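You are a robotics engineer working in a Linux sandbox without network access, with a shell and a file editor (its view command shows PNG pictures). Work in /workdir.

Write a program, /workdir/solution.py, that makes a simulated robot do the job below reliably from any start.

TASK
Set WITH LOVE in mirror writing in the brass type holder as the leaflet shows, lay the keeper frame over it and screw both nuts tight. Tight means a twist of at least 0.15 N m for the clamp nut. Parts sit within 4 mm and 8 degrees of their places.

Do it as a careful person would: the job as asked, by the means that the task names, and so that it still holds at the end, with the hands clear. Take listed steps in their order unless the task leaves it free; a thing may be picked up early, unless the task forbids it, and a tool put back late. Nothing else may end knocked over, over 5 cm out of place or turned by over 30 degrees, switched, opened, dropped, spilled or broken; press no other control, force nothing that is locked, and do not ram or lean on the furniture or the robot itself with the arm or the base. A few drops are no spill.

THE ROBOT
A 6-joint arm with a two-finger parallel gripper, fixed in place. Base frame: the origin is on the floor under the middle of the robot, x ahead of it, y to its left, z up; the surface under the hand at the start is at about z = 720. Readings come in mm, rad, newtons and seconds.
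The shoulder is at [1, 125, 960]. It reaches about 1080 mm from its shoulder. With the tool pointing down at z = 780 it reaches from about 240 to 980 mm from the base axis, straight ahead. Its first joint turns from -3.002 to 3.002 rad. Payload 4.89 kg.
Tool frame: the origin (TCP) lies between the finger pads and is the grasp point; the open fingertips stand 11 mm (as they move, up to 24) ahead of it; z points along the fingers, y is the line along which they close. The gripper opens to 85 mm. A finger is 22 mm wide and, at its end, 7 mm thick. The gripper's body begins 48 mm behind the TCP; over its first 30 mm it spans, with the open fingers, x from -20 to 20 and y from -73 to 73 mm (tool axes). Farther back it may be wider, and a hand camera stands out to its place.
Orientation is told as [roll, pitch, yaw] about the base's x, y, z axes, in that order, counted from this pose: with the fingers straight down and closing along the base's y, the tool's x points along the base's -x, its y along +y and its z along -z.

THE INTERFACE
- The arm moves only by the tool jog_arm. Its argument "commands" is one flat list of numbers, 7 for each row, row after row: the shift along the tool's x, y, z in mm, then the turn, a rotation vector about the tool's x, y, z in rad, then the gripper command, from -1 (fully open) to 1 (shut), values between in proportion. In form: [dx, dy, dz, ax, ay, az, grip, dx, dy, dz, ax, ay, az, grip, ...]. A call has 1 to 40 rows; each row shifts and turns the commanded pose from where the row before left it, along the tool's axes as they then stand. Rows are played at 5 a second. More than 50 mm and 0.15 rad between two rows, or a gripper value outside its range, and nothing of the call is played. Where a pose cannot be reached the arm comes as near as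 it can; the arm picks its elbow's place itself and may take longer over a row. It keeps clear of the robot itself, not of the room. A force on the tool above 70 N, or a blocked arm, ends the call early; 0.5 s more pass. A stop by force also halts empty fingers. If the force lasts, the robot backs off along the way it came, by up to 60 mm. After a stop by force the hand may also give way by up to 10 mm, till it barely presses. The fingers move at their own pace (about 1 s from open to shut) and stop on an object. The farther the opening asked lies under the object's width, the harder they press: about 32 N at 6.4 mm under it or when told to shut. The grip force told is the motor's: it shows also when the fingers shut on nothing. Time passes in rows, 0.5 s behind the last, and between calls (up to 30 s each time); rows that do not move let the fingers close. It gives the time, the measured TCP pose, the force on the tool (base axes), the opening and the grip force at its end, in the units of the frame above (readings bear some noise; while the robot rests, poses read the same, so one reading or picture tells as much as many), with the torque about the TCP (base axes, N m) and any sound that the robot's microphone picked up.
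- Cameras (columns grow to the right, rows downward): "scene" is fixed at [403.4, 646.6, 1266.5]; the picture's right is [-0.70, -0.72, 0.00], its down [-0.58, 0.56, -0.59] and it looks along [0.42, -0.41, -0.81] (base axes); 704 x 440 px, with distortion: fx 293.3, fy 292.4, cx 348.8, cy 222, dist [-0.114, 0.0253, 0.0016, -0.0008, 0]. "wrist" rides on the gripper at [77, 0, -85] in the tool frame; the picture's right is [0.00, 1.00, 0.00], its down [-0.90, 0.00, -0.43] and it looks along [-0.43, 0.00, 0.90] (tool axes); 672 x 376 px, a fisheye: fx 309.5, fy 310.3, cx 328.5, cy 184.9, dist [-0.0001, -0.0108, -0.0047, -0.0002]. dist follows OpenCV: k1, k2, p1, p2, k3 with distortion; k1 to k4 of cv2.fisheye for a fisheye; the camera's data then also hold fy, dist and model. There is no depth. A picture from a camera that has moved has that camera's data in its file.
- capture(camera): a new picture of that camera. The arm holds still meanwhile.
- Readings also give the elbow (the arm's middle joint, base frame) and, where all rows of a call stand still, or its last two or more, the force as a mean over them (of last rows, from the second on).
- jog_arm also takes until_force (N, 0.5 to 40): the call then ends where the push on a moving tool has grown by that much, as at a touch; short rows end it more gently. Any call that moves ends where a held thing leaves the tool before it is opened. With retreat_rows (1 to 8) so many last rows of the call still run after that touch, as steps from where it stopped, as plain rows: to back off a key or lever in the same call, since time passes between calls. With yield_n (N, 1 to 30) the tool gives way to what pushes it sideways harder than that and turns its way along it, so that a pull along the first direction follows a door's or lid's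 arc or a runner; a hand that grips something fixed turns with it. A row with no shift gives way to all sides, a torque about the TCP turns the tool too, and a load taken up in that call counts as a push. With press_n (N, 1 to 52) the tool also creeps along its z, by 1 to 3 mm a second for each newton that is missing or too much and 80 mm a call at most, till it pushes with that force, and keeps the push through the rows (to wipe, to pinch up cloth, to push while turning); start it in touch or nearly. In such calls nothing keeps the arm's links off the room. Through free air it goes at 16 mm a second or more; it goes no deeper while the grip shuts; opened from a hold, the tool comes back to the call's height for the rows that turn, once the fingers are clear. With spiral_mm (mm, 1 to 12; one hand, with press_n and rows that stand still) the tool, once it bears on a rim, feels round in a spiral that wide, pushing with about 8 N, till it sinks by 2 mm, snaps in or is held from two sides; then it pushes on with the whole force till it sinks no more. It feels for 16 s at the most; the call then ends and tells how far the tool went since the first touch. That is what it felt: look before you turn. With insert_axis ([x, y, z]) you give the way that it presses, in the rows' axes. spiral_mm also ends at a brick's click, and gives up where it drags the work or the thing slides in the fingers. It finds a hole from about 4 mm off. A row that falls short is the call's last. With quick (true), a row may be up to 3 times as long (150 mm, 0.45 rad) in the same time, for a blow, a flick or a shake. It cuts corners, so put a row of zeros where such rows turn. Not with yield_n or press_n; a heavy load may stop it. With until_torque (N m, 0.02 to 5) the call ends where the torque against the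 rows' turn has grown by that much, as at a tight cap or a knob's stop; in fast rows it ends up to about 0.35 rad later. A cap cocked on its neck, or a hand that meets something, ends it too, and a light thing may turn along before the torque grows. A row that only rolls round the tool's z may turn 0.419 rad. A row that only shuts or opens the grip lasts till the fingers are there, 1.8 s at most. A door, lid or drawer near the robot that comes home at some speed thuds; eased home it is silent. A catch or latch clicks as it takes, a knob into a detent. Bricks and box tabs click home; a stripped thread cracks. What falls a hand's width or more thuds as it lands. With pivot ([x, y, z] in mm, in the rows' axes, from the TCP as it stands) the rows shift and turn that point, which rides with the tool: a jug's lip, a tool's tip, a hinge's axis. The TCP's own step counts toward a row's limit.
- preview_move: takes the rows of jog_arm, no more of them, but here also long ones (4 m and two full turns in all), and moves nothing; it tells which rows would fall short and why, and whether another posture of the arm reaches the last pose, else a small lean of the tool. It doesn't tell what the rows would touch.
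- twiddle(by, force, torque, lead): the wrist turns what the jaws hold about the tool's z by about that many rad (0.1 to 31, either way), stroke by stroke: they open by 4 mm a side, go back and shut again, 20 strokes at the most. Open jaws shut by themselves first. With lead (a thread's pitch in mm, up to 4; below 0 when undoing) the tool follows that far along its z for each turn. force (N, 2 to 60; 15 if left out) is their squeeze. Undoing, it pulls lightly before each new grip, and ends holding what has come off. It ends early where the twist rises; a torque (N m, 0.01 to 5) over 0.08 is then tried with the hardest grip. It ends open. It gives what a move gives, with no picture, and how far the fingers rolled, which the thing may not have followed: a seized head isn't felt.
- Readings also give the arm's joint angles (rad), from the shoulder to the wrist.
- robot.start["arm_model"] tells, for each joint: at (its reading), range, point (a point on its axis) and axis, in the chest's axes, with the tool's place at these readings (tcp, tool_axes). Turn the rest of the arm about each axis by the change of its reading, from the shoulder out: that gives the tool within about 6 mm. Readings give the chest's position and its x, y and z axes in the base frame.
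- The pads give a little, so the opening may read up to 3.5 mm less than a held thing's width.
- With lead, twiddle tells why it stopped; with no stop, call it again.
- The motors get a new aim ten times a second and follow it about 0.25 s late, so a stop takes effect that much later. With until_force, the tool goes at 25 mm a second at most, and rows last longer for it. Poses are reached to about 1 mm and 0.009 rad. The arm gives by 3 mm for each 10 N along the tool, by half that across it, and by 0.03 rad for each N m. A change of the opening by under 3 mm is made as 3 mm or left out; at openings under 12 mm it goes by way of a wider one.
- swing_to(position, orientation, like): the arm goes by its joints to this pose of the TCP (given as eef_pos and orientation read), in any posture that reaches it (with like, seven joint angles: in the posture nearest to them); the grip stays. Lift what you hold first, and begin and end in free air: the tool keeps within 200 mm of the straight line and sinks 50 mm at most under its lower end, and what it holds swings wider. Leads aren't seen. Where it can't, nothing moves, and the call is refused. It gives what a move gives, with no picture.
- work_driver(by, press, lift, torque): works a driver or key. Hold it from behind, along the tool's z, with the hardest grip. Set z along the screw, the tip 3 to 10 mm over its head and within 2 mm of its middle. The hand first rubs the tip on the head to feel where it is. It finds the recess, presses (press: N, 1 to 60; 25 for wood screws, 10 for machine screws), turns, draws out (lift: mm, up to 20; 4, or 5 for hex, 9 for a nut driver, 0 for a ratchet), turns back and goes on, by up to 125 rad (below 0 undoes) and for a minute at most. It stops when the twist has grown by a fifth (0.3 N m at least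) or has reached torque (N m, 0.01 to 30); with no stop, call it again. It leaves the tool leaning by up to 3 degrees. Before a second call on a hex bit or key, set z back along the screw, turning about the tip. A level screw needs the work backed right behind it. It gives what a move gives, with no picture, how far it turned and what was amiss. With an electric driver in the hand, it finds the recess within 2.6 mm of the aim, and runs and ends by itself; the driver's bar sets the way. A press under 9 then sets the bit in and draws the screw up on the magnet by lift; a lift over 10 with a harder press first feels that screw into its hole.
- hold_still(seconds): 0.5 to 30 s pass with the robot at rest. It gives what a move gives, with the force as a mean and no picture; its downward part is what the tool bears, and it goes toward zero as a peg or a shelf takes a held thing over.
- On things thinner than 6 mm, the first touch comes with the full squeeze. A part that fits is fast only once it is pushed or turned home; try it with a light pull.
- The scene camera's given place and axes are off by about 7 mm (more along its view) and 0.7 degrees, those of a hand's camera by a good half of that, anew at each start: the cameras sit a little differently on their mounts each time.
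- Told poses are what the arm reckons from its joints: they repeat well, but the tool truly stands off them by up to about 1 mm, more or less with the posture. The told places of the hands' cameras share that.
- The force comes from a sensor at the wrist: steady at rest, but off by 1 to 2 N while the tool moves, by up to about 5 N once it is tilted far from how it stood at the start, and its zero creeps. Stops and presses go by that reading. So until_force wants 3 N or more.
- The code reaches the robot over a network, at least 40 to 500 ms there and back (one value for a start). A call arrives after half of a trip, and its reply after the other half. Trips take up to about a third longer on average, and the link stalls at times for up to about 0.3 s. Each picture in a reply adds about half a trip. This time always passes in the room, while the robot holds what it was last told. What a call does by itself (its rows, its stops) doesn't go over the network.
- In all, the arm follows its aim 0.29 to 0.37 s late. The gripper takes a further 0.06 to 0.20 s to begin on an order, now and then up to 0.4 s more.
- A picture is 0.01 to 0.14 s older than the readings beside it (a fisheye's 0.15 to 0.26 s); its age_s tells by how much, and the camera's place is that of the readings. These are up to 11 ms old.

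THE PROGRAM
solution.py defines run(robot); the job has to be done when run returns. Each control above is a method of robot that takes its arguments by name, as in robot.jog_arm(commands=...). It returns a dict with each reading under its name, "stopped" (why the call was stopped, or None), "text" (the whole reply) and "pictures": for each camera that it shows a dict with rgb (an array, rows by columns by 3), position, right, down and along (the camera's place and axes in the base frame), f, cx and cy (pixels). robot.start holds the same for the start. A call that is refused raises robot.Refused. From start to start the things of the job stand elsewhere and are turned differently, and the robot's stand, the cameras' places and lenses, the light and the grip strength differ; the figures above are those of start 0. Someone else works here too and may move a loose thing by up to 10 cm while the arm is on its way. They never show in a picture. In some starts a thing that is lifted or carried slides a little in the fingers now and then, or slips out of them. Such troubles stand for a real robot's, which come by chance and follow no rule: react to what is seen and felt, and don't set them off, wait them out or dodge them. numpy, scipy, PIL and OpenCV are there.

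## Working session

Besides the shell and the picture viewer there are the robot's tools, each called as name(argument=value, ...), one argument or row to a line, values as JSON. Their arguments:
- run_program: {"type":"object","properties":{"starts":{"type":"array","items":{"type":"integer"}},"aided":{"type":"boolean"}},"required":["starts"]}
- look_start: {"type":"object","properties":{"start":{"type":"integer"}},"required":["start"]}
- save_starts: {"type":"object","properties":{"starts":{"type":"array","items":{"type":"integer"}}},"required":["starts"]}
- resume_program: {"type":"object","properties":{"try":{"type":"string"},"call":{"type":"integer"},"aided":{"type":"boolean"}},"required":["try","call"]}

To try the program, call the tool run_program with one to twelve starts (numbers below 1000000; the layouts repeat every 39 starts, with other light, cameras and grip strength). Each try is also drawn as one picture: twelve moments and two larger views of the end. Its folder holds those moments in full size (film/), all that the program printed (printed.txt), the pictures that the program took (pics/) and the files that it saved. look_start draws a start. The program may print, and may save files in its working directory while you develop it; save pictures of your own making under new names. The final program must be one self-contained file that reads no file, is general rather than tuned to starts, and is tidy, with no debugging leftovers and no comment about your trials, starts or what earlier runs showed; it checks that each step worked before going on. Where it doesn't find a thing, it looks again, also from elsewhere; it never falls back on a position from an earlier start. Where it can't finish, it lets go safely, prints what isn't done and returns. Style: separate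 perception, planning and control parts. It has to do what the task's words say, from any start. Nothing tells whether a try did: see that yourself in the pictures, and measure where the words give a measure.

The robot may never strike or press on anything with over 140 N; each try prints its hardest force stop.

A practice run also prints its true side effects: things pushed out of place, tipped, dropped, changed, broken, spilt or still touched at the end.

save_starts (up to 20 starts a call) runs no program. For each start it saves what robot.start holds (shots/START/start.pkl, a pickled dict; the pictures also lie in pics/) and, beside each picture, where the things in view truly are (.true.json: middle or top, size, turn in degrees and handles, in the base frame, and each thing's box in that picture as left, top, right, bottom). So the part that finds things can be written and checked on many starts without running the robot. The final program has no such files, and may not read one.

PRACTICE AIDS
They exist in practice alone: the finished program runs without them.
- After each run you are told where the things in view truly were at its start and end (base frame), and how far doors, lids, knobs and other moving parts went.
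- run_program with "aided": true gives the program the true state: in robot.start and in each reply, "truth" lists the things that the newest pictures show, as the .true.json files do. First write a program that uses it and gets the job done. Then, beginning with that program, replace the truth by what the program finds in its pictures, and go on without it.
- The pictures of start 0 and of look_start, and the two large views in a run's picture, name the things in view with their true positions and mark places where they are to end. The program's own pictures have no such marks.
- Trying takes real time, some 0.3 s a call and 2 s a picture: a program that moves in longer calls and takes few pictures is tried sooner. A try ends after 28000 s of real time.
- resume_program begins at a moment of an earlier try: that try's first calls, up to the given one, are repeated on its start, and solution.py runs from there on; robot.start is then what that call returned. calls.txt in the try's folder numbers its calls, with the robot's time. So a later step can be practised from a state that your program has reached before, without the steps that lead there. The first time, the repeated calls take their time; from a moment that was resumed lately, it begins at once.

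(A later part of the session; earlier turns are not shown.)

```bash
cd /workdir; ls; wc -l src/*.py; diff -rq src /tmp/src_039; md5sum solution.py
```

```text
build.py
dev
lib.py
pics
runs
shots
solution.py
src
start0
tab.py
v.png
v2.png
v3.png
v4.png
   187 src/a_head.py
   269 src/b_kit.py
   240 src/c_vision.py
   274 src/d_find.py
   312 src/dz_bench.py
   315 src/e_plan.py
   127 src/f_control.py
   430 src/g_job.py
  2154 total
Files src/b_kit.py and /tmp/src_039/b_kit.py differ
Files src/d_find.py and /tmp/src_039/d_find.py differ
Files src/dz_bench.py and /tmp/src_039/dz_bench.py differ
Files src/f_control.py and /tmp/src_039/f_control.py differ
268282e7ab5938709262225d156a5380  solution.py
```

```bash
cd /workdir; cat src/d_find.py
```

```text
# ======================================================================================
# Perception: finding the holder and the loose parts
# ======================================================================================

@dataclass
class Reading:
    """What some pictures say that a thing is, and how it lies."""
    kind: str
    pose: np.ndarray
    score: float
    quality: float      # the score as a share of what a perfect picture would give
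    support: float      # the share of the edges that were found
    lead: float = 1.0   # by what share the score beats that of any other letter or posture

    @property
    def middle(self):
        return shape_of(self.kind).middle(self.pose)

    @property
    def face_up(self):
        return tilt_of(self.pose) < 50 * DEG

    @property
    def sure(self):
        return self.face_up and self.quality > 0.42 and self.lead > 0.1

    def differs_from(self, other):
        along, upward = (self.pose[:3, axis] @ other.pose[:3, axis] for axis in (0, 2))
        along = 1 if self.kind == NUT else abs(along) if self.kind in SYMMETRIC else along
        return self.kind != other.kind or min(along, upward) < 0.8


def read_off(patches, kind, pose, support):
    score, full = sum(patch.score(shape_of(kind), pose) for patch in patches)
    return Reading(kind, pose, score, score / max(full, 1.0), support)


def best_reading(readings):
    best = max(readings, key=lambda reading: reading.score)
    rival = max([reading.score for reading in readings if reading.differs_from(best)], default=0.0)
    best.lead = 1 - rival / max(best.score, 1.0)
    return best


def level_grid(frame, half, step):
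    """Points on a frame's x-y plane, as rows along x and columns along y."""
    xs, ys = (np.arange(-size, size + step / 2, step) for size in half)
    return apply(frame, xs[:, None, None] * X + ys[None, :, None] * Y)


def sight_holder(view, centre, half, step):
    """Seeks a yellow bar of the holder's size on a duller ground. Returns its contrast and pose."""
    best = (0.0, None)
    length, width = HOLDER_HALF
    for yaw in np.arange(-90, 90, 1.5 * step) * DEG:
        points = level_grid(level_pose(centre, yaw), (half, half), step)
        yellow = np.where(view.shows(points), yellowness(view.colours(view.project(points))), np.nan)
        bar = cv2.blur(np.nan_to_num(yellow, nan=-0.5), (round(1.7 * width / step), round(0.45 * length / step)))
        strip = cv2.blur(np.nan_to_num(yellow, nan=0.3), (round(14 / step), round(0.45 * length / step)))

        def beside(image, x, y):
            return np.roll(image, (round(x / step), round(y / step)), (0, 1))

        stations = np.linspace(-0.75, 0.75, 4) * length
        inside = np.array([beside(bar, x, 0) for x in stations])
        around = np.array([beside(strip, x, s * (width + 12)) for x in stations for s in (-1, 1)])
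        contrast = (inside.min(0) + inside.mean(0)) / 2 - around.mean(0) - around.std(0)
        contrast *= np.linalg.norm(points[..., :2], axis=-1) < ARM_REACH
        if contrast.max() > best[0]:
            spot = points[np.unravel_index(contrast.argmax(), contrast.shape)]
            away = spot @ turn(Z, yaw)[:3, 1] > 0
            best = (float(contrast.max()), level_pose(spot, yaw if away else yaw + np.pi))
    return best


def fit_holder(view, guess, reach):
    """The holder as this one picture shows it."""
    patch = Patch(view, guess[:3, 3], 160, guess, step=1.0)
    tries = [best_shift([patch], holder_shape(), shift(z=z) @ guess @ turn(Z, yaw * DEG), reach, 2)
             for z in (-12, -8, -4, 0, 4, 8, 12) for yaw in (-4, -2, 0, 2, 4)]
    fits = [fit_pose([view], holder_shape(), start, (5, 5, 5, 0.01, 0.01, 0.1), (4, 3, 2, 1.5, 1.2))
            for _, start in sorted(tries, key=lambda found: -found[0])[:6]]
    return read_off([patch], HOLDER, *max(fits, key=lambda fit: fit[1]))


def calibrate(views, poses, height):
    """Finds the camera's mount and the holder's pose that explain several pictures together.

    The poses are the holder's as each picture shows it. Its height has to be given, since pictures
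    from an upright hand cannot tell that from the height of the camera on its mount.
    """
    guess = level_pose([*np.mean([pose[:2, 3] for pose in poses], axis=0), height], heading(poses[0][:3, 0]))
    play = np.array([8, 8, 12, 0.01, 0.01, 0.01, 50, 50, 0.01, 0.002, 0.002, 0.5])

    def unpack(values):
        return nudged(np.eye(4), values[:6], np.eye(3)), nudged(guess, values[6:], np.eye(3))

    values = np.zeros(12)
    for _ in range(3):
        matches = [EdgeMatch(view, holder_shape(), pose, 1.5) for view, pose in zip(views, poses)]

        def misses(trial):
            mount, holder = unpack(trial)
            return np.concatenate([match.strength * match.misses(holder, match.view.told @ mount)
                                   for match in matches] + [trial / play])

        values = least_squares(misses, values, loss="soft_l1", f_scale=0.4, x_scale=play).x
        mount, holder = unpack(values)
        for view in views:
            view.remount(mount)
        poses = [holder] * len(views)
    return mount, level_pose(holder[:3, 3], heading(holder[:3, 0]))


def small_things(view, holder, known, reach=230):
    """The middles of the blobs of a slug's or nut's size that one picture shows beside the known boxes."""
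    centre = view.onto_level(view.eye + view.camera[:3, 2], holder[2, 3] - 6)
    patch = Patch(view, centre, reach, holder, known, step=1.5)
    marked = (np.maximum(patch.materials[BRASS], patch.materials[BLACK]) > 0.2) & patch.valid
    marked[marked] = in_sight(view.onto_level(patch.points[marked], holder[2, 3] + TABLE.high[2]), view.eye, known)
    marked = cv2.morphologyEx(marked.astype(np.uint8), cv2.MORPH_CLOSE, np.ones((3, 3)))
    count, labels = cv2.connectedComponents(cv2.morphologyEx(marked, cv2.MORPH_OPEN, np.ones((4, 4))))
    spots = []
    for index in range(1, count):
        points = patch.points[labels == index]
        if 70 < len(points) * patch.step ** 2 and np.ptp(points, axis=0).max() < 58:
            spots.append(points.mean(0))
    return [spot for spot in spots if view.shows_round(spot, 20)]


def lying_postures(kind):
    """How a part can lie on a level ground: on either side, on its front or back, or last on its face."""
    if kind == NUT:
        return [turn(Y, np.pi / 2), turn(Y, -np.pi / 2), turn(Y, np.pi)]
    flank = np.pi / 2 + np.arctan2(FOOT_HALF - BODY_HALF, body_height(kind) - CHAMFER - FOOT_HEIGHT)
    return [turn(Y, np.pi / 2), turn(Y, -np.pi / 2), turn(X, flank), turn(X, -flank), turn(X, np.pi)]


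def yaws(count):
    return [turn(Z, 2 * np.pi * i / count) for i in range(count)]


def grounds_near(spot, holder):
    """The heights of the board or the table, or of both near the board's edge."""
    board, top = BOARD.placed(holder), holder[2, 3] - HOLDER_HEIGHT
    return [top] * bool(board.grown(12).under(spot)) + [top - BOARD_THICKNESS] * (not board.grown(-12).under(spot))


def leans_near(spot, holder):
    """The turns of a slug whose sole rests half on the board's edge and half on the table."""
    local = apply(inverse(holder), spot)
    edges = [(BOARD.low, 0, -1), (BOARD.high, 0, 1), (BOARD.low, 1, -1), (BOARD.high, 1, 1)]
    return [turn(np.cross(Z, side * holder[:3, axis]), angle * DEG) for corner, axis, side in edges
            if abs(local[axis] - corner[axis] - 8 * side) < 16 for angle in (23, 31)]


class Examiner:
    """Tests guesses about the thing at one spot against the pictures that show it."""

    def __init__(self, views, spot, holder, blockers):
        self.views, self.spot, self.holder, self.blockers = views, spot, holder, blockers
        self.patches = [Patch(view, spot, 50, holder, blockers) for view in views]
        self.grounds = grounds_near(spot, holder)

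    def judge(self, kind, pose, play):
        pose, support = fit_pose(self.views, shape_of(kind), pose, play, blockers=self.blockers)
        pose = raised(pose, shape_of(kind).resting(pose, min(self.grounds) - 1.0)[2, 3])
        return read_off(self.patches, kind, pose, support)

    def sift(self, guesses, play, keep):
        """Each guess is a kind, a turn and the height that it rests on. Returns the better ones, fitted."""
        tries = []
        for kind, axes, ground in guesses:
            shape = shape_of(kind)
            start = shape.resting(shift(*self.spot - shape.middle(axes)) @ axes, ground)
            tries.append((*best_shift(self.patches, shape, start, 10), kind))
        tries.sort(key=lambda found: -found[0])
        return [self.judge(kind, pose, play) for _, pose, kind in tries[:keep]]

    def upright(self, letters):
        slugs = [(kind, yaw, ground) for kind in letters for yaw in yaws(36) for ground in self.grounds]
        nuts = [(NUT, posture, ground + rise) for ground in self.grounds
                for posture, rise in ((np.eye(4), 0), (np.eye(4), 6), (np.eye(4), 12), (turn(Y, np.pi), 0))]
        return self.sift(slugs, LEVEL, 12) + self.sift(nuts, SLIDING, 4)

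    def tipped(self, letters):
        lying = [(kind, yaw @ posture, ground) for kind in [*letters, NUT] for posture in lying_postures(kind)
                 for yaw in yaws(30) for ground in self.grounds]
        leaning = [(kind, lean @ yaw, self.holder[2, 3] + TABLE.high[2]) for kind in letters
                   for yaw in yaws(30) for lean in leans_near(self.spot, self.holder)]
        return self.sift(lying, LEVEL, 24) + self.sift(leaning, LOOSE, 12)


def fit_held(view, kind, expected):
    """How a part sits between the pads, as its pose in the tool's frame, and the share of its edges found.

    One picture cannot tell which way a small part slid, so it is taken to have slid along the fingers.
    """
    play = (3, 0.3, 3, 0.004, 0.05, 0.004) if kind == KEEPER else (0.1, 0.3, 3, 0.004, 0.004, 0.004)
    fits = []
    for z in np.arange(-6, 12, 1.5):
        pose, support = fit_pose([view], shape_of(kind), view.tool @ shift(z=z) @ expected, play,
                                 axes=view.tool[:3, :3])
        pose = inverse(view.tool) @ pose
        fits.append((support - 0.008 * np.linalg.norm(pose[:3, 3] - expected[:3, 3]), pose, support))
    return max(fits, key=lambda fit: fit[0])[1:]


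def fit_seated(view, kind, expected, blockers):
    """Reads a letter near its place in the holder. One that stands too high shows as shifted sideways."""
    shape = slug_shape(kind)
    patch = Patch(view, apply(expected, TYPE_HEIGHT * Z), 40, expected @ shift(z=POCKET_DEPTH), blockers)
    start = best_shift([patch], shape, expected, 7, 1)[1]
    fit = fit_pose([view], shape, start, (1.5, 1.5, 0.01, 0.004, 0.004, 0.05), (1.5, 1.2), blockers)
    return read_off([patch], kind, *fit)


def sight_keeper(view, centre, holder, blockers):
    """The best place for the keeper within a hand's length of a spot."""
    patch = Patch(view, centre, 250, holder, blockers, step=1.5)
    starts = [level_pose(centre, heading(holder[:3, 0]) + yaw * DEG) for yaw in range(-88, 90, 4)]
    return max((best_shift([patch], keeper_shape(), start, 130, 2) for start in starts), key=lambda fit: fit[0])[1]


def fit_keeper(views, guess, holder, blockers):
    """The keeper's pose from pictures taken from several sides, or None. It is sought level first, then tilted."""
    patches = [Patch(view, guess[:3, 3], 130, holder, blockers, step=0.75) for view in views]
    flat = level_pose([*guess[:2, 3], holder[2, 3]], heading(guess[:3, 0]))
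    level = [shift(z=z) @ flat @ turn(Z, yaw * DEG) for z in range(-23, 20, 5) for yaw in (-3, -1.5, 0, 1.5, 3)]
    tilted = [shift(z=z) @ flat @ turn(Z, yaw * DEG) @ turn(Y, pitch * DEG) @ turn(X, roll * DEG)
              for z in range(-8, 24, 7) for yaw in (-3, 0, 3) for pitch in (-9, -4, 0, 4, 9)
              for roll in range(-45, 46, 15)]
    fits = []
    for starts, tilt, enough in ((level, 0.01, 0.85), (tilted, 0.1, 0.72)):
        tries = sorted((best_shift(patches, keeper_shape(), start, 12, 2) for start in starts), key=lambda t: -t[0])
        for (_, start), glare in product(tries[:6], (0.1, 0.45, 0.8)):
            pose, support = fit_pose(views, keeper_shape(glare), start, (5, 5, 5, tilt, tilt, 0.1),
                                     (4, 3, 2, 1.5, 1.2), blockers)
            fits.append((support - 0.1 * glare - 0.3 * tilt, pose, support))
        _, pose, support = max(fits, key=lambda fit: fit[0])
        if support > enough:
            ground = grounds_near(pose[:3, 3], holder)[0]
            if pose[2, 3] < ground:
                pose[:3, 3] = np.mean([view.onto_level(pose[:3, 3], ground) for view in views], axis=0)
            return pose
    return None


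def changed_area(old, new):
    """Where two redrawn pictures differ by more than exposure and a small shift explain."""
    old, new = (np.log(cv2.GaussianBlur(rgb, (0, 0), 1.0) + 20) for rgb in (old, new))
    new -= np.median(new - old, axis=(0, 1))
    near = np.ones((5, 5))
    excess = np.maximum.reduce([new - cv2.dilate(old, near), cv2.erode(old, near) - new,
                                old - cv2.dilate(new, near), cv2.erode(new, near) - old])
    marked = cv2.morphologyEx((excess.max(-1) > 0.07).astype(np.uint8), cv2.MORPH_OPEN, np.ones((2, 2)))
    return cv2.morphologyEx(marked, cv2.MORPH_CLOSE, np.ones((11, 11)))


def newcomers(before, after, holder, solids):
    """The middles of the lumps round the holder by which pictures differ from earlier ones taken alike."""
    half, pixel, cell = np.array([170, 90]), 0.7, 2.0
    plane = level_grid(holder, half, pixel)
    cells = np.stack([level_grid(holder @ shift(z=z), (130, 56), cell) for z in np.arange(-10, 40, cell)])
    filled = ~np.any([box.holds(cells) for box in solids], axis=0)
    for pair in zip(before, after):
        changed = changed_area(*(view.colours(view.project(plane)) for view in pair))
        spots = (apply(inverse(holder), pair[1].onto_level(cells, holder[2, 3]))[..., :2] + half) / pixel
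        filled &= ndimage.map_coordinates(changed, np.moveaxis(spots, -1, 0), order=0) > 0
    labels, count = ndimage.label(ndimage.binary_opening(filled, np.ones((2, 2, 2))))
    lumps = sorted((cells[labels == index + 1] for index in range(count)), key=len, reverse=True)
    return [lump.mean(0) for lump in lumps if len(lump) * cell ** 3 > 600]
```

```bash
cd /workdir; cat src/dz_bench.py
```

```text
# ======================================================================================
# Perception: looking round the bench and keeping track of what is on it
# ======================================================================================

@dataclass(eq=False)
class Thing:
    """Something small on the bench. One that was examined and has no reading was a false alarm."""
    spot: np.ndarray
    reading: Reading = None
    examined: bool = False

    @property
    def sure(self):
        return self.reading is not None and self.reading.sure

    @property
    def well_read(self):
        return self.sure or self.examined and self.reading is not None and self.reading.quality > 0.4

    @property
    def bounds(self):
        return shape_of(self.reading.kind).bounds(self.reading.pose)

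    def outdates(self, other):
        """Whether another thing is only this one seen before, or cannot be there beside it."""
        return other is not self and apart(other.spot, self.spot) < 18 and (
            not other.well_read or other.reading.kind == self.reading.kind
            or least_gap([self.bounds], [other.bounds]) < -5)


class Bench:
    """Takes the hand's camera where it is needed, and knows what it showed."""
    CLOSE, WIDE, HIGH = 165.0, 250.0, 420.0

    def __init__(self, arm):
        self.arm, self.mount = arm, np.eye(4)
        self.holder = self.keeper = None
        self.things, self.last_seen = [], {}
        self.spares = {}        # for each letter that the line does not need, the pose in which it was first seen
        self.line = []          # the slugs that are set, as kind and pose in the holder's frame
        self.nuts = {}          # for each side of the holder whose stud bears a nut, that nut's pose
        self.records = {}       # for each stage of the work, the first pictures of the holder

    def picture(self):
        return View(self.arm.picture(), self.mount, self.arm.opening)

    def viewpoint(self, target, yaw, distance):
        """The tool's pose for a look at a target: upright, or for a far one leaning out and drawn in."""
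        upright = turn(Z, yaw) @ FINGERS_DOWN @ shift(*-distance * CAMERA_ON_TOOL[:3, 2] - CAMERA_ON_TOOL[:3, 3])
        for lean, inward in ((0, 0), (6, 0), (12, 0), (14, 30), (14, 70), (14, 120)):
            pose = drawn_in(shift(*target) @ turn(unit(np.cross(target, Z)), lean * DEG) @ upright, inward)
            if self.arm.kinematics.reaches(pose) and (self.holder is None or least_gap(
                    [box.placed(pose) for box in hand_boxes(FULL_OPENING)], [LEAFLET.placed(self.holder)]) > 15):
                return pose
        return None

    def look(self, target, bearing, distance):
        """A picture of a target. At a bearing of 0 degrees the camera faces the leaflet."""
        ahead = heading(target if self.holder is None else self.holder[:3, 1])
        for aside in (0, 20, -20, 45, -45):
            pose = self.viewpoint(target, ahead + (bearing + aside) * DEG, distance)
            if pose is not None and self.arm.keeps_off_body(pose):
                self.arm.travel(pose)
                return self.picture()
        raise Trouble("the camera cannot be brought there")

    def point(self, x, y, z=-6.0):
        return apply(self.holder, [x, y, z])

    def spot_under(self, point):
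        return np.append(point[:2], self.point(0, 0)[2])

    # ---- the holder

    def find_holder(self, start):
        """Finds the holder roughly: where the first pictures suggest it, or else by sweeping the table."""
        level = TABLE_HEIGHT + BOARD_THICKNESS + HOLDER_HEIGHT
        views = [View(picture, opening=FULL_OPENING if name == "wrist" else None)
                 for name, picture in start["pictures"].items()]
        sightings = sorted((sight_holder(view, (400, 300, level), 700, 6) for view in views), key=lambda s: -s[0])
        sweep = [apply(turn(Z, angle * DEG), (reach, 0, level))
                 for reach in (720, 480) for angle in (30, 65, 0, -35, -70)]
        self.arm.clear_height = level + 300
        for spot in [pose[:3, 3] for _, pose in sightings if pose is not None] + sweep:
            try:
                view = self.look(spot, 0, self.HIGH)
            except Trouble:
                continue
            contrast, guess = sight_holder(view, spot, 330, 3)
            reading = fit_holder(view, guess, 44) if contrast > 0.05 else None
            if reading and min(reading.support, reading.quality) > 0.5:
                origin = view.onto_level(reading.pose[:3, 3], level)
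                self.holder = level_pose(origin, heading(reading.pose[:3, 0]))
                return
        raise Trouble("the type holder is not to be seen")

    def gauge_holder(self):
        """Measures the holder, and with it the camera's mount. Returns the pictures that were used."""
        views = [self.look(self.point(x, 0, 0), bearing, 190)
                 for x, bearing in ((0, 0), (55, -90), (-55, -90), (55, 90), (-55, 90), (60, 0), (-60, 0))]
        for reach in (20, 4):
            readings = [fit_holder(view, self.holder, reach) for view in views]
            middle = np.median([reading.middle for reading in readings], axis=0)
            good = [(view, reading.pose) for view, reading in zip(views, readings)
                    if reading.support > 0.45 and apart(reading.middle, middle) < 14]
            if len(good) < 4:
                raise Trouble("the type holder cannot be measured")
            self.mount, self.holder = calibrate(*zip(*good), self.holder[2, 3])
            for view in views:
                view.remount(self.mount)
        return [view for view, _ in good]

    def pin_height(self, views, height):
        self.mount, self.holder = calibrate(views, [self.holder] * len(views), height)

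    def line_boxes(self, leave_out=None):
        return [box for kind, pose in self.line if kind != leave_out
                for box in slug_shape(kind).boxes(self.holder @ pose)]

    def refit_holder(self, view):
        pose, support = fit_pose([view], holder_shape(), self.holder, (2, 2, 0.01, 0.001, 0.001, 0.02),
                                 blockers=[box.grown(1) for box in self.line_boxes()])
        if support > 0.5:
            self.holder = level_pose(pose[:3, 3], heading(pose[:3, 0]))

    def last_is_seated(self):
        """Looks at the line's end. The plain spacer does not show against the holder; the next letter proves it."""
        kind, place = self.line[-1]
        view = self.look(self.point(place[0, 3], 0, 5), 0, self.CLOSE)
        self.refit_holder(view)
        if kind == SPACER:
            return True
        blockers = holder_shape().boxes(self.holder) + [box.grown(-0.2) for box in self.line_boxes(kind)]
        reading = fit_seated(view, kind, self.holder @ place, blockers)
        x, y, _ = (inverse(self.holder @ place) @ reading.pose)[:3, 3]
        return reading.quality > 0.25 and abs(x) < 2.5 and abs(y) < 1.7

    def stray(self):
        """The middle of something that has come to lie on the holder since the work reached this stage, or None."""
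        views = [self.look(self.point(x, 0, 0), 0, 210) for x in (-60, 60)]
        first = self.records.setdefault((len(self.line), self.keeper_is_on(), *self.nuts), views)
        if first is views:
            return None
        solids = holder_shape().boxes(self.holder) + self.mounted_boxes()
        zone = HOLDER_BODY.widened(12).placed(self.holder)
        return next(filter(zone.under, newcomers(first, views, self.holder, solids)), None)

    # ---- the keeper

    def keeper_is_on(self):
        seat = inverse(self.holder) @ self.keeper
        return bool(np.hypot(*seat[:2, 3]) < 3 and seat[2, 3] < 3 and tilt_of(seat) < 1.7 * DEG)

    def find_keeper(self):
        """Finds the keeper where it was last seen, or else anywhere on and round the board."""
        blockers = holder_shape().boxes(self.holder) + self.line_boxes()
        guess = self.holder @ KEEPER_REST if self.keeper is None else self.keeper
        for x, y in ((0, 110), (110, 90), (-110, 90), (0, -80), (200, -60), (-200, -60), (0, 110)):
            views = [self.look(guess[:3, 3], bearing, 200) for bearing in (-35, 35, 100)]
            pose = fit_keeper(views, guess, self.holder, blockers)
            if pose is not None:
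                self.keeper = pose if pose[:3, 0] @ self.holder[:3, 0] > 0 else pose @ turn(Z, np.pi)
                return self.keeper
            centre = self.point(x, y, 0)
            guess = sight_keeper(self.look(centre, 0, 320), centre, self.holder, blockers)
        raise Trouble("the keeper frame is not to be seen")

    # ---- slugs and nuts

    def nut_height(self, side):
        """Looks at a stud. Returns how high over the holder the nut on it stands, or None if it is bare."""
        spot = self.point(side * STUD_X, 0, STUD_HEIGHT)
        views = [self.look(spot, bearing, self.CLOSE) for bearing in (-70, 70)]
        examiner = Examiner(views, spot, self.holder, self.line_boxes())
        reading = best_reading([examiner.judge(NUT, self.holder @ shift(side * STUD_X, 0, z), SLIDING)
                                for z in np.arange(KEEPER_THICKNESS, STUD_HEIGHT + 1, 2.5)])
        self.nuts.pop(side, None)
        if reading.quality < 0 or apart(reading.middle, spot) > 3:
            return None
        self.nuts[side] = reading.pose
        return reading.pose[2, 3] - self.holder[2, 3]

    def mounted_boxes(self):
        """The set type and the nuts on the studs."""
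        return self.line_boxes() + [nut_shape().bounds(pose) for pose in self.nuts.values()]

    def blockers(self):
        keeper = [] if self.keeper is None else [keeper_shape().bounds(self.keeper)]
        return holder_shape().boxes(self.holder)[:4] + self.mounted_boxes() + keeper

    def obstacles(self, leave_out=None):
        boxes = [box.placed(self.holder) for box in FIXTURES + [HOLDER_BODY] + holder_shape().solids[4:]]
        boxes += self.mounted_boxes()
        if self.keeper is not None and leave_out != KEEPER:
            boxes.append(centred_box(*KEEPER_HALF, -20, KEEPER_THICKNESS).placed(self.keeper))
        for thing in self.things:
            if thing is not leave_out and thing.reading:
                boxes.append(thing.bounds)
            elif thing is not leave_out and not thing.examined:
                boxes.append(centred_box(15, 15, -17, 14).placed(shift(*thing.spot)))
        return boxes

    def known_boxes(self):
        return [thing.bounds for thing in self.things if thing.well_read]

    def examiner(self, views, thing):
        return Examiner(views, thing.spot, self.holder, self.blockers() + self.known_boxes())

    def blobs(self, view):
        hidden = [box.placed(self.holder).grown(2) for box in [HOLDER_BODY] + CORNER_BLOCKS + KEEPER_BARS]
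        hidden += [box.grown(4) for box in self.blockers()[4:]] + [box.grown(2) for box in self.known_boxes()]
        return [spot for spot in small_things(view, self.holder, hidden)
                if WORK_AREA.placed(self.holder).under(spot) and view.slant(spot) < 46 * DEG
                and np.hypot(*spot[:2]) < LEANING_REACH]

    def notice(self, views):
        """Takes note of the blobs in some pictures that belong to nothing known."""
        sightings = [(view.slant(spot), spot) for view in views for spot in self.blobs(view)]
        for _, spot in sorted(sightings, key=lambda sighting: sighting[0]):
            if all(thing.well_read or apart(spot, thing.spot) > (25 if thing.reading else 17) for thing in self.things):
                self.things.append(Thing(spot))

    def expect(self, kind, pose):
        """Takes note of where a part was left."""
        spot = self.spot_under(shape_of(kind).middle(pose))
        if kind == KEEPER:
            self.keeper = pose
        else:
            self.things.append(Thing(spot))
            self.last_seen[kind] = spot

    def loose_letters(self):
        return [kind for kind in WIDTH if kind not in dict(self.line)]

    def record(self, thing, reading):
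        """Gives a thing its reading, and forgets what that shows to be doubles or outdated."""
        thing.reading = reading if reading.quality > 0.17 and reading.support > 0.33 else None
        if thing.reading:
            thing.spot = np.append(reading.middle[:2], thing.spot[2])
        if thing.sure or thing.reading and thing.examined:
            self.things = [other for other in self.things if not thing.outdates(other)]
            self.last_seen[reading.kind] = thing.spot
        if thing.sure and reading.kind in set(WIDTH) - set(LINE):
            self.spares.setdefault(reading.kind, reading.pose)

    def survey(self, targets, bearing=0):
        """Looks over part of the bench afresh, reads what it can of the things there, and notes what touches them."""
        views = [self.look(target, bearing, self.WIDE) for target in targets]
        self.things = [thing for thing in self.things if thing.reading or not thing.examined]
        for thing in self.things:
            if any(view.shows_round(thing.spot, 18) and view.slant(thing.spot) < 40 * DEG for view in views):
                thing.reading, thing.examined = None, False
        self.notice(views)
        for thing in list(self.things):
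            showing = sorted((view for view in views if view.shows_round(thing.spot, 18)),
                             key=lambda view: np.linalg.norm(view.eye - thing.spot))[:2]
            if showing and thing in self.things and not thing.reading:
                self.record(thing, best_reading(self.examiner(showing, thing).upright(self.loose_letters())))
        self.notice(views)

    def examine(self, thing):
        """Takes a close look at a thing, and if it is no plain upright part, a second from all round."""
        letters, thing.reading = self.loose_letters(), None
        views = [self.look(thing.spot, bearing, self.CLOSE) for bearing in (-45, 45)]
        reading = best_reading(self.examiner(views, thing).upright(letters))
        if not reading.sure:
            views += [self.look(thing.spot, bearing, self.CLOSE) for bearing in (120, -120)]
            near = [spot for view in views for spot in self.blobs(view) if apart(spot, thing.spot) < 20]
            thing.spot = np.median(near, axis=0) if near else thing.spot
            elsewhere = [other.reading.kind for other in self.things if other.sure]
            examiner = self.examiner(views, thing)
            reading = best_reading(examiner.upright(letters)
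                                   + examiner.tipped([kind for kind in letters if kind not in elsewhere]))
        thing.examined = True
        self.record(thing, reading)
        self.notice(views[:2])

    def clear_up_doubts(self):
        for _ in range(24):
            doubtful = [thing for thing in self.things if not thing.examined and not thing.sure]
            if doubtful:
                self.examine(min(doubtful, key=lambda thing: apart(thing.spot, self.arm.pose[:3, 3])))

    def may_be(self, thing, kind):
        """Of a slug that lies, the letter is hidden and only the width tells what it may be."""
        reading = thing.reading
        return reading is not None and (reading.kind == kind or NUT not in (kind, reading.kind)
                                        and not reading.face_up and abs(WIDTH[reading.kind] - WIDTH[kind]) <= 2)

    def find(self, kind, near):
        """Finds a loose part and measures it afresh. The search widens till it is found."""
        last = self.last_seen.get(kind, self.point(0, -60))
        round_last = [last + offset for offset in 70 * np.array([self.holder[:3, 0], -self.holder[:3, 0]])]
        searches = [([], 0), (round_last, 0), (self.row(-90), 0), (self.row(-210) + self.row(50), 0),
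                    (self.row(-150) + self.row(20), 60), (self.row(-150) + self.row(20), -60)]
        for targets, bearing in searches:
            if targets:
                self.survey(targets, bearing)
            self.clear_up_doubts()
            candidates = [thing for thing in self.things if self.may_be(thing, kind)]
            for thing in sorted(candidates, key=lambda t: (t.reading.kind != kind, apart(t.spot, near))):
                if thing in self.things:
                    self.examine(thing)
                    self.clear_up_doubts()
                if thing in self.things and self.may_be(thing, kind):
                    return thing
        raise Trouble(f"the {name_of(kind)} is not to be seen")

    def row(self, y):
        return [self.point(x, y) for x in (-280, -140, 0, 140, 280)]
```

```bash
cd /workdir; cat src/g_job.py
```

```text
# ======================================================================================
# The job
# ======================================================================================

@dataclass
class Load:
    """The part in the hand; held is its pose in the tool's frame, origin the pose that it was taken from."""
    kind: str
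    grasp: Grasp
    held: np.ndarray
    origin: np.ndarray


class Job:
    LEAD_IN = 24.0
    SWING = 0.52                            # to either side; any farther and the fingers would meet the type
    NUT_OPENING = 26.0
    TIGHT_ENOUGH, TIGHT_AIM = 0.19, 0.29    # N m

    def __init__(self, robot):
        self.robot, self.arm = robot, Arm(robot)
        self.bench, self.load, self.dropped = Bench(self.arm), None, False
        self.misses = []    # the poses of the grasps that have failed since the last good one

    def steps(self):
        """Each step with the number of tries that it is given."""
        return [("measure the holder", self.measure_holder, 4),
                ("look over the bench", self.take_stock, 4),
                ("set the line of type", self.set_line, 24),
                ("lay the keeper frame on", self.lay_keeper, 12),
                ("screw the first nut tight", lambda: self.screw_nut(1), 8),
                ("screw the second nut tight", lambda: self.screw_nut(-1), 8),
                ("see that the spare letters are in place", self.tidy_up, 4)]

    def run(self):
        steps = self.steps()
        while steps and self.attempt(*steps[0]):
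            steps.pop(0)
        self.withdraw()
        print("Not done: " + "; ".join(step[0] for step in steps) if steps else "Done.")

    def attempt(self, name, step, tries):
        for _ in range(tries):
            try:
                step()
                return True
            except MISHAPS as trouble:
                print(f"Could not yet {name}: {trouble}.")
                self.let_go()
        return False

    def planner(self, leave_out=None):
        return Planner(self.arm.kinematics, self.bench.holder, self.bench.obstacles(leave_out), self.permits)

    def permits(self, tool):
        return not any(alike(tool, miss, 5, 9 * DEG) for miss in self.misses) and self.arm.keeps_off_body(tool)

    def settle(self, tool):
        self.arm.settle(tool, self.bench.holder[:3, :3])

    # ---- getting to know the bench

    def measure_holder(self):
        arm, bench = self.arm, self.bench
        bench.find_holder(self.robot.start)
        arm.clear_height = bench.holder[2, 3] + CLEAR_HEIGHT
        views = bench.gauge_holder()
        probe = bench.holder @ shift(y=-(HOLDER_HALF[1] + POCKET_HALF[1]) / 2, z=tip_ahead(0)) @ FINGERS_DOWN
        arm.open_to(0)
        arm.travel(shift(z=22) @ probe)
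        self.settle(arm.aim)
        felt = arm.feel(shift(z=-10) @ probe, 4, pace=1)
        height = arm.pose[2, 3] - tip_ahead(0)
        arm.move(raised(arm.aim, arm.clear_height))
        arm.open_to(FULL_OPENING)
        if not felt:
            raise Trouble("the holder's rim is not where it seems")
        bench.pin_height(views, height)

    def take_stock(self):
        self.bench.find_keeper()
        self.bench.survey(self.bench.row(-90) + [self.bench.point(x, 50) for x in (190, -190)])

    # ---- taking and letting go

    def reach_round(self, tool, opening):
        """Brings the open fingers down round a part."""
        arm, out = self.arm, way_out(tool)
        self.misses.append(tool)
        arm.open_to(opening)
        arm.travel(shift(*self.LEAD_IN * out) @ tool)
        self.settle(arm.aim)
        if arm.feel(tool, 5, pace=3):
            if np.linalg.norm(arm.aim[:3, 3] - tool[:3, 3]) > 2.5:
                arm.move(shift(*self.LEAD_IN * out) @ tool, pace=10)
                raise Trouble("the fingers met something on their way down")
            arm.move(shift(*0.8 * out) @ arm.aim)

    def take(self, kind, pose, grasp):
        arm, tool = self.arm, pose @ grasp.tool
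        self.reach_round(tool, grasp.opening)
        amiss = apply(inverse(arm.pose), tool[:3, 3]) * (X + Z)      # along y the closing pads centre the part
        self.load = Load(kind, grasp, shift(*amiss) @ inverse(grasp.squared), pose)
        arm.open_to(0)
        if not arm.holds(grasp.span):
            self.release()
            raise Trouble(f"the fingers did not close on the {name_of(kind)}")
        self.misses.clear()
        arm.move(shift(z=self.LEAD_IN) @ arm.aim, pace=8)
        self.check_load()

    def give_up_on(self, kind):
        self.misses.clear()
        raise Trouble(f"no way is left to take the {name_of(kind)}")

    def check_load(self):
        if not self.arm.holds(self.load.grasp.span):
            raise Trouble(f"the {name_of(self.load.kind)} left the fingers")

    def measure_load(self):
        """Looks how the part sits in the hand, since it may have slid."""
        self.check_load()
        held, support = fit_held(self.bench.picture(), self.load.kind, self.load.held)
        if support > 0.4:
            self.load.held = held

    def release(self, opening=None):
        arm, load = self.arm, self.load
        arm.open_to(opening or load.grasp.opening)
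        self.load = None
        arm.move(shift(*self.LEAD_IN * way_out(arm.aim)) @ arm.aim, pace=8)

    def put_down(self, place):
        arm, kind, tool = self.arm, self.load.kind, place @ inverse(self.load.held)
        arm.travel(shift(z=self.LEAD_IN) @ tool)
        self.check_load()
        arm.feel(shift(z=-4) @ tool, 4, pace=1.5)
        self.release()
        self.bench.expect(kind, place)

    def lower_onto(self, seat, hover, slack, offsets):
        """Lets the load down till it is within some slack of its seat. From a rim it is lifted and tried beside."""
        arm = self.arm
        for x, y in [(0, 0), *offsets]:
            self.measure_load()
            tool = seat @ shift(x, y) @ inverse(self.load.held)
            self.settle(shift(z=hover) @ tool)
            arm.feel(shift(z=-5) @ tool, 5 if self.load.kind == NUT else 7, pace=1.8)
            self.check_load()
            if arm.pose[2, 3] < tool[2, 3] + slack:
                return
            arm.move(raised(arm.aim, tool[2, 3] + hover + 3), pace=8)
        raise Trouble(f"the {name_of(self.load.kind)} does not go down into its place")

    def carry(self, pose):
        self.arm.travel(pose @ inverse(self.load.held))

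    def drag_clear(self, first, last):
        arm = self.arm
        self.misses.append(first)
        arm.open_to(0)
        arm.travel(shift(z=self.LEAD_IN) @ first)
        if arm.feel(shift(z=-4) @ first, 4):
            arm.move(shift(z=-1.5) @ arm.aim)
            arm.feel(shift(*(last - first)[:3, 3]) @ arm.aim, 10, pace=3)
        arm.move(raised(arm.aim, arm.clear_height), pace=8)

    def fetch(self, kind, near):
        """Takes a slug or nut upright into the hand. One that lies is stood up, one hemmed in moved clear."""
        for _ in range(6):
            self.arm.open_to(FULL_OPENING)
            thing = self.bench.find(kind, near)
            reading, planner = thing.reading, self.planner(thing)
            if reading.face_up and (chosen := planner.for_setting(kind, reading.pose)):
                self.take(kind, *chosen)
                self.bench.things.remove(thing)
                return
            if plan := planner.for_turning(reading.kind, reading.pose):
                self.take(reading.kind, *plan[:2])
                self.bench.things.remove(thing)
                self.put_down(plan[2])
            elif pinch := planner.for_lifting(reading.kind, reading.pose):
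                if self.lift_off(*pinch):
                    self.bench.things.remove(thing)
            elif stroke := planner.for_dragging(reading.kind, reading.pose):
                self.drag_clear(*stroke)
                self.bench.things.remove(thing)
                self.bench.expect(reading.kind, shift(*0.7 * (stroke[1] - stroke[0])[:3, 3]) @ reading.pose)
            else:
                self.give_up_on(kind)
        raise Trouble(f"the {name_of(kind)} does not come to stand upright")

    def lift_off(self, tool, opening):
        """Pinches whatever lies at a place, and sets it down on the board. Returns whether it caught anything."""
        arm, landing = self.arm, self.planner().landing(tool, opening)
        self.misses.append(tool)
        arm.open_to(opening)
        arm.travel(shift(z=35) @ tool)
        self.settle(arm.aim)
        if arm.feel(tool, 5, pace=3):
            arm.move(shift(z=1.2) @ arm.aim)
        arm.open_to(0)
        caught = arm.opening > 4
        if caught:
            self.misses.clear()
            self.bench.things.append(Thing(self.bench.spot_under(landing[:3, 3])))
            arm.move(raised(arm.aim, arm.clear_height + 15), pace=8)
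            arm.move(raised(landing, arm.aim[2, 3]), shift(z=38) @ landing, pace=25)
            arm.feel(landing, 4)
        arm.open_to(arm.opening + 10 if caught else opening)
        arm.move(raised(arm.aim, arm.clear_height), pace=8)
        arm.open_to(FULL_OPENING)
        return caught

    def clear_holder(self):
        """Takes off the holder what has fallen on it. Returns whether there was anything."""
        for count, yaw in enumerate((0, 90, 45, 180)):
            spot = self.bench.stray()
            tool = None if spot is None else self.planner().for_stray(spot, yaw)
            if tool is None:
                return count > 0 or spot is not None
            self.lift_off(tool, STRAY_OPENING)
        return True

    def let_go(self):
        """After a mishap: puts down what is in the hand and brings the open hand up clear."""
        arm, load = self.arm, self.load
        try:
            if load and arm.holds(load.grasp.span):
                arm.move(raised(arm.aim, arm.clear_height), pace=10)
                place = None if load.kind == KEEPER else self.planner().free_place(
                    load.kind, np.eye(4), load.grasp, arm.pose[:3, 3])
                self.put_down(load.origin if place is None else place)
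            elif load:
                self.bench.last_seen[load.kind] = self.bench.spot_under(arm.pose[:3, 3])
            self.load = None
            if arm.squeezes:
                self.dropped = True
                arm.open_to(arm.opening + 5)
            arm.move(raised(arm.aim, arm.clear_height), pace=10)
            arm.open_to(FULL_OPENING)
        except MISHAPS as trouble:
            print(f"While making safe: {trouble}.")

    def withdraw(self):
        self.let_go()
        try:
            self.arm.travel(self.arm.kinematics.upright_near(raised(self.arm.aim, self.arm.clear_height + 100)))
        except MISHAPS as trouble:
            print(f"While withdrawing: {trouble}.")

    # ---- the slugs

    def set_line(self):
        bench = self.bench
        while len(bench.line) < len(LINE):
            if self.clear_holder() and bench.line:
                self.check_line()
            self.fetch(LINE[len(bench.line)], self.arm.pose[:3, 3])
            self.insert_slug()
            self.check_line()

    def check_line(self):
        if not self.bench.last_is_seated():
            raise Trouble(f"the {name_of(self.bench.line.pop()[0])} does not stand in its place")

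    def insert_slug(self):
        """Lowers the slug into the pocket beside the line's end, and slides it up to that."""
        arm, bench, kind = self.arm, self.bench, self.load.kind
        end = POCKET_HALF[0] - sum(WIDTH[other] for other, _ in bench.line)
        home = shift(end - WIDTH[kind] / 2, 0, -POCKET_DEPTH)
        room = end + POCKET_HALF[0] - WIDTH[kind]
        seat = bench.holder @ shift(-min(2.5, room / 2)) @ home
        farther = [(-gap, 0) for gap in (4, 9) if gap + 3.5 < room]
        self.carry(seat @ shift(0, -62, 38))
        self.lower_onto(seat, 26, POCKET_DEPTH / 2,
                        [(0, 0), (0, 1.2), (0, -1.2), (-1.2, 0), (1.2, 0), *farther, (0, 2.4), (0, -2.4)])
        arm.move(shift(z=1.2) @ arm.aim)
        gap = (inverse(arm.aim @ self.load.held) @ bench.holder @ home)[0, 3]
        if not arm.feel(shift(*(gap + 5) * bench.holder[:3, 0]) @ arm.aim, 4, pace=1) and bench.line:
            raise Trouble(f"the {name_of(bench.line.pop()[0])} is missing from the line")
        self.release(27)
        bench.line.append((kind, home))
        arm.travel(raised(arm.aim, arm.clear_height))
        arm.open_to(FULL_OPENING)

    # ---- the keeper

    def lay_keeper(self):
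        """Takes the keeper across its width; from where that cannot be done, it is first moved by one bar."""
        arm, bench = self.arm, self.bench
        for _ in range(5):
            arm.open_to(FULL_OPENING)
            pose, planner = bench.find_keeper(), self.planner(KEEPER)
            if bench.keeper_is_on():
                return
            if chosen := planner.for_setting(KEEPER, pose):
                self.take(KEEPER, *chosen)
                self.carry(bench.holder @ shift(z=30))
                self.lower_onto(bench.holder, STUD_HEIGHT + 4, 8, search_pattern(1.15, 2))
                self.release(54)
                bench.expect(KEEPER, bench.holder)
                arm.move(raised(arm.aim, arm.clear_height))
            elif abs(pose[2, 1]) > np.sin(5 * DEG) and (chosen := planner.choose([pose], bar_grasps())):
                self.drag_flat(*chosen)
            elif plan := planner.for_moving(KEEPER, [pose], np.eye(4), bar_grasps()):
                self.take(KEEPER, *plan[:2])
                self.put_down(plan[2])
            else:
                self.give_up_on(KEEPER)
        raise Trouble("it does not lie flat on the holder")

    def drag_flat(self, pose, grasp):
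        """Draws a keeper that leans on something away from that, with one finger in its window."""
        arm, downhill = self.arm, unit(-pose[2, 1] * pose[:3, 1] * (X + Y))
        self.reach_round(pose @ grasp.tool, grasp.opening)
        start = arm.aim
        arm.feel(shift(*32 * downhill) @ start, 6, pace=3)
        self.bench.expect(KEEPER, shift(*0.85 * (arm.aim - start)[:3, 3]) @ pose)
        arm.move(shift(*-3 * downhill) @ arm.aim)
        arm.move(raised(arm.aim, arm.clear_height), pace=8)

    # ---- the nuts

    def screw_nut(self, side):
        self.arm.open_to(FULL_OPENING)
        height = self.bench.nut_height(side)
        if height is None:
            self.start_nut(side)
            height = self.bench.nut_height(side)
        if height is None:
            raise Trouble("the nut is not on its stud")
        torque = self.tighten_nut(side, height)
        self.leave_nut()
        height = self.bench.nut_height(side)
        if height is None or height > KEEPER_THICKNESS + 1.8:
            raise Trouble("the nut is not down on the keeper frame")
        if torque < self.TIGHT_ENOUGH:
            raise Trouble("the nut turns without coming tight")
        print(f"A nut is down on the keeper frame and holds {torque:.2f} N m.")

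    def start_nut(self, side):
        """Fetches a nut and lets it down on a stud as far as the thread."""
        seat = self.bench.holder @ shift(side * STUD_X, 0, STUD_HEIGHT - PLAIN_TIP) @ turn(Z, np.pi)
        self.clear_holder()
        self.fetch(NUT, seat[:3, 3])
        self.carry(shift(z=18) @ seat)
        self.lower_onto(seat, PLAIN_TIP + 4, PLAIN_TIP / 2, search_pattern(1.15, 2))
        self.load = None
        self.leave_nut()

    def leave_nut(self):
        self.arm.open_to(self.NUT_OPENING)
        self.arm.move(raised(self.arm.aim, self.arm.clear_height), pace=10)
        self.arm.open_to(FULL_OPENING)

    def nut_grip(self, side, height):
        """The tool's pose where a stroke begins, on a nut that stands at that height over the holder."""
        tips = max(height, KEEPER_THICKNESS) + HUB_HEIGHT + 2
        return (self.bench.holder @ shift(side * STUD_X, 0, tips + tip_ahead(2 * NUT_RADIUS))
                @ FINGERS_DOWN @ turn(Z, -self.SWING))

    def regrip_nut(self, side, height):
        arm = self.arm
        arm.open_to(self.NUT_OPENING)
        arm.settle(self.nut_grip(side, height), self.bench.holder[:3, :3], slack=1.6)
        arm.open_to(0)
        if not arm.holds(2 * NUT_RADIUS):
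            raise Trouble("the fingers did not close on the nut")

    def tighten_nut(self, side, height):
        """Turns a nut down stroke by stroke. Returns the torque that it took in the end."""
        arm, descent = self.arm, THREAD_PITCH * self.SWING / np.pi
        arm.open_to(self.NUT_OPENING + 2)
        arm.travel(shift(z=14) @ self.nut_grip(side, height))
        self.settle(arm.aim)
        if arm.feel(self.nut_grip(side, height), 6):
            raise Trouble("the fingers do not get down round the nut")
        twists = []
        for level in np.arange(min(height, STUD_HEIGHT - PLAIN_TIP), KEEPER_THICKNESS - 3, -descent):
            self.regrip_nut(side, level)
            if arm.roll(2 * self.SWING, until_torque=0.12):
                self.regrip_nut(side, level)
                twists.append(self.final_twist())
                if twists[-1] > self.TIGHT_AIM or sum(twist > self.TIGHT_ENOUGH for twist in twists) >= 3:
                    break
        return max(twists, default=0.0)

    def final_twist(self):
        """Turns the nut on in small steps till the torque is ample or the pads slide. Returns its peak."""
        arm, peak = self.arm, 0.0
        arm.tare()
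        for _ in range(round(2 * self.SWING / 0.07)):
            before = arm.moment[2]
            arm.roll(0.07)
            peak = max(peak, (before + arm.moment[2]) / 2)
            if peak > self.TIGHT_AIM:
                break
        return peak

    # ---- the spare letters

    def tidy_up(self):
        """If a part has fallen, sees to the spare letters that it may have hit."""
        if self.dropped:
            for kind, home in self.bench.spares.items():
                self.restore(kind, home)

    def restore(self, kind, home):
        """Puts a toppled or turned letter back. One that stands upright far off was put there, and is left."""
        homes = [home, home @ turn(Z, np.pi)] if kind in SYMMETRIC else [home]

        def nearest_home(pose):
            return min(homes, key=lambda place: np.linalg.norm(rotation_between(place, pose)))

        for _ in range(3):
            self.arm.open_to(FULL_OPENING)
            reading = self.bench.find(kind, home[:3, 3]).reading
            far_off = apart(reading.middle, home[:3, 3]) > 47
            if reading.face_up and far_off or alike(reading.pose, nearest_home(reading.pose), 47, 18 * DEG):
                return
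            self.fetch(kind, home[:3, 3])
            self.put_down(nearest_home(self.load.origin))
        raise Trouble(f"the {name_of(kind)} does not stay in its place")


def run(robot):
    Job(robot).run()
```

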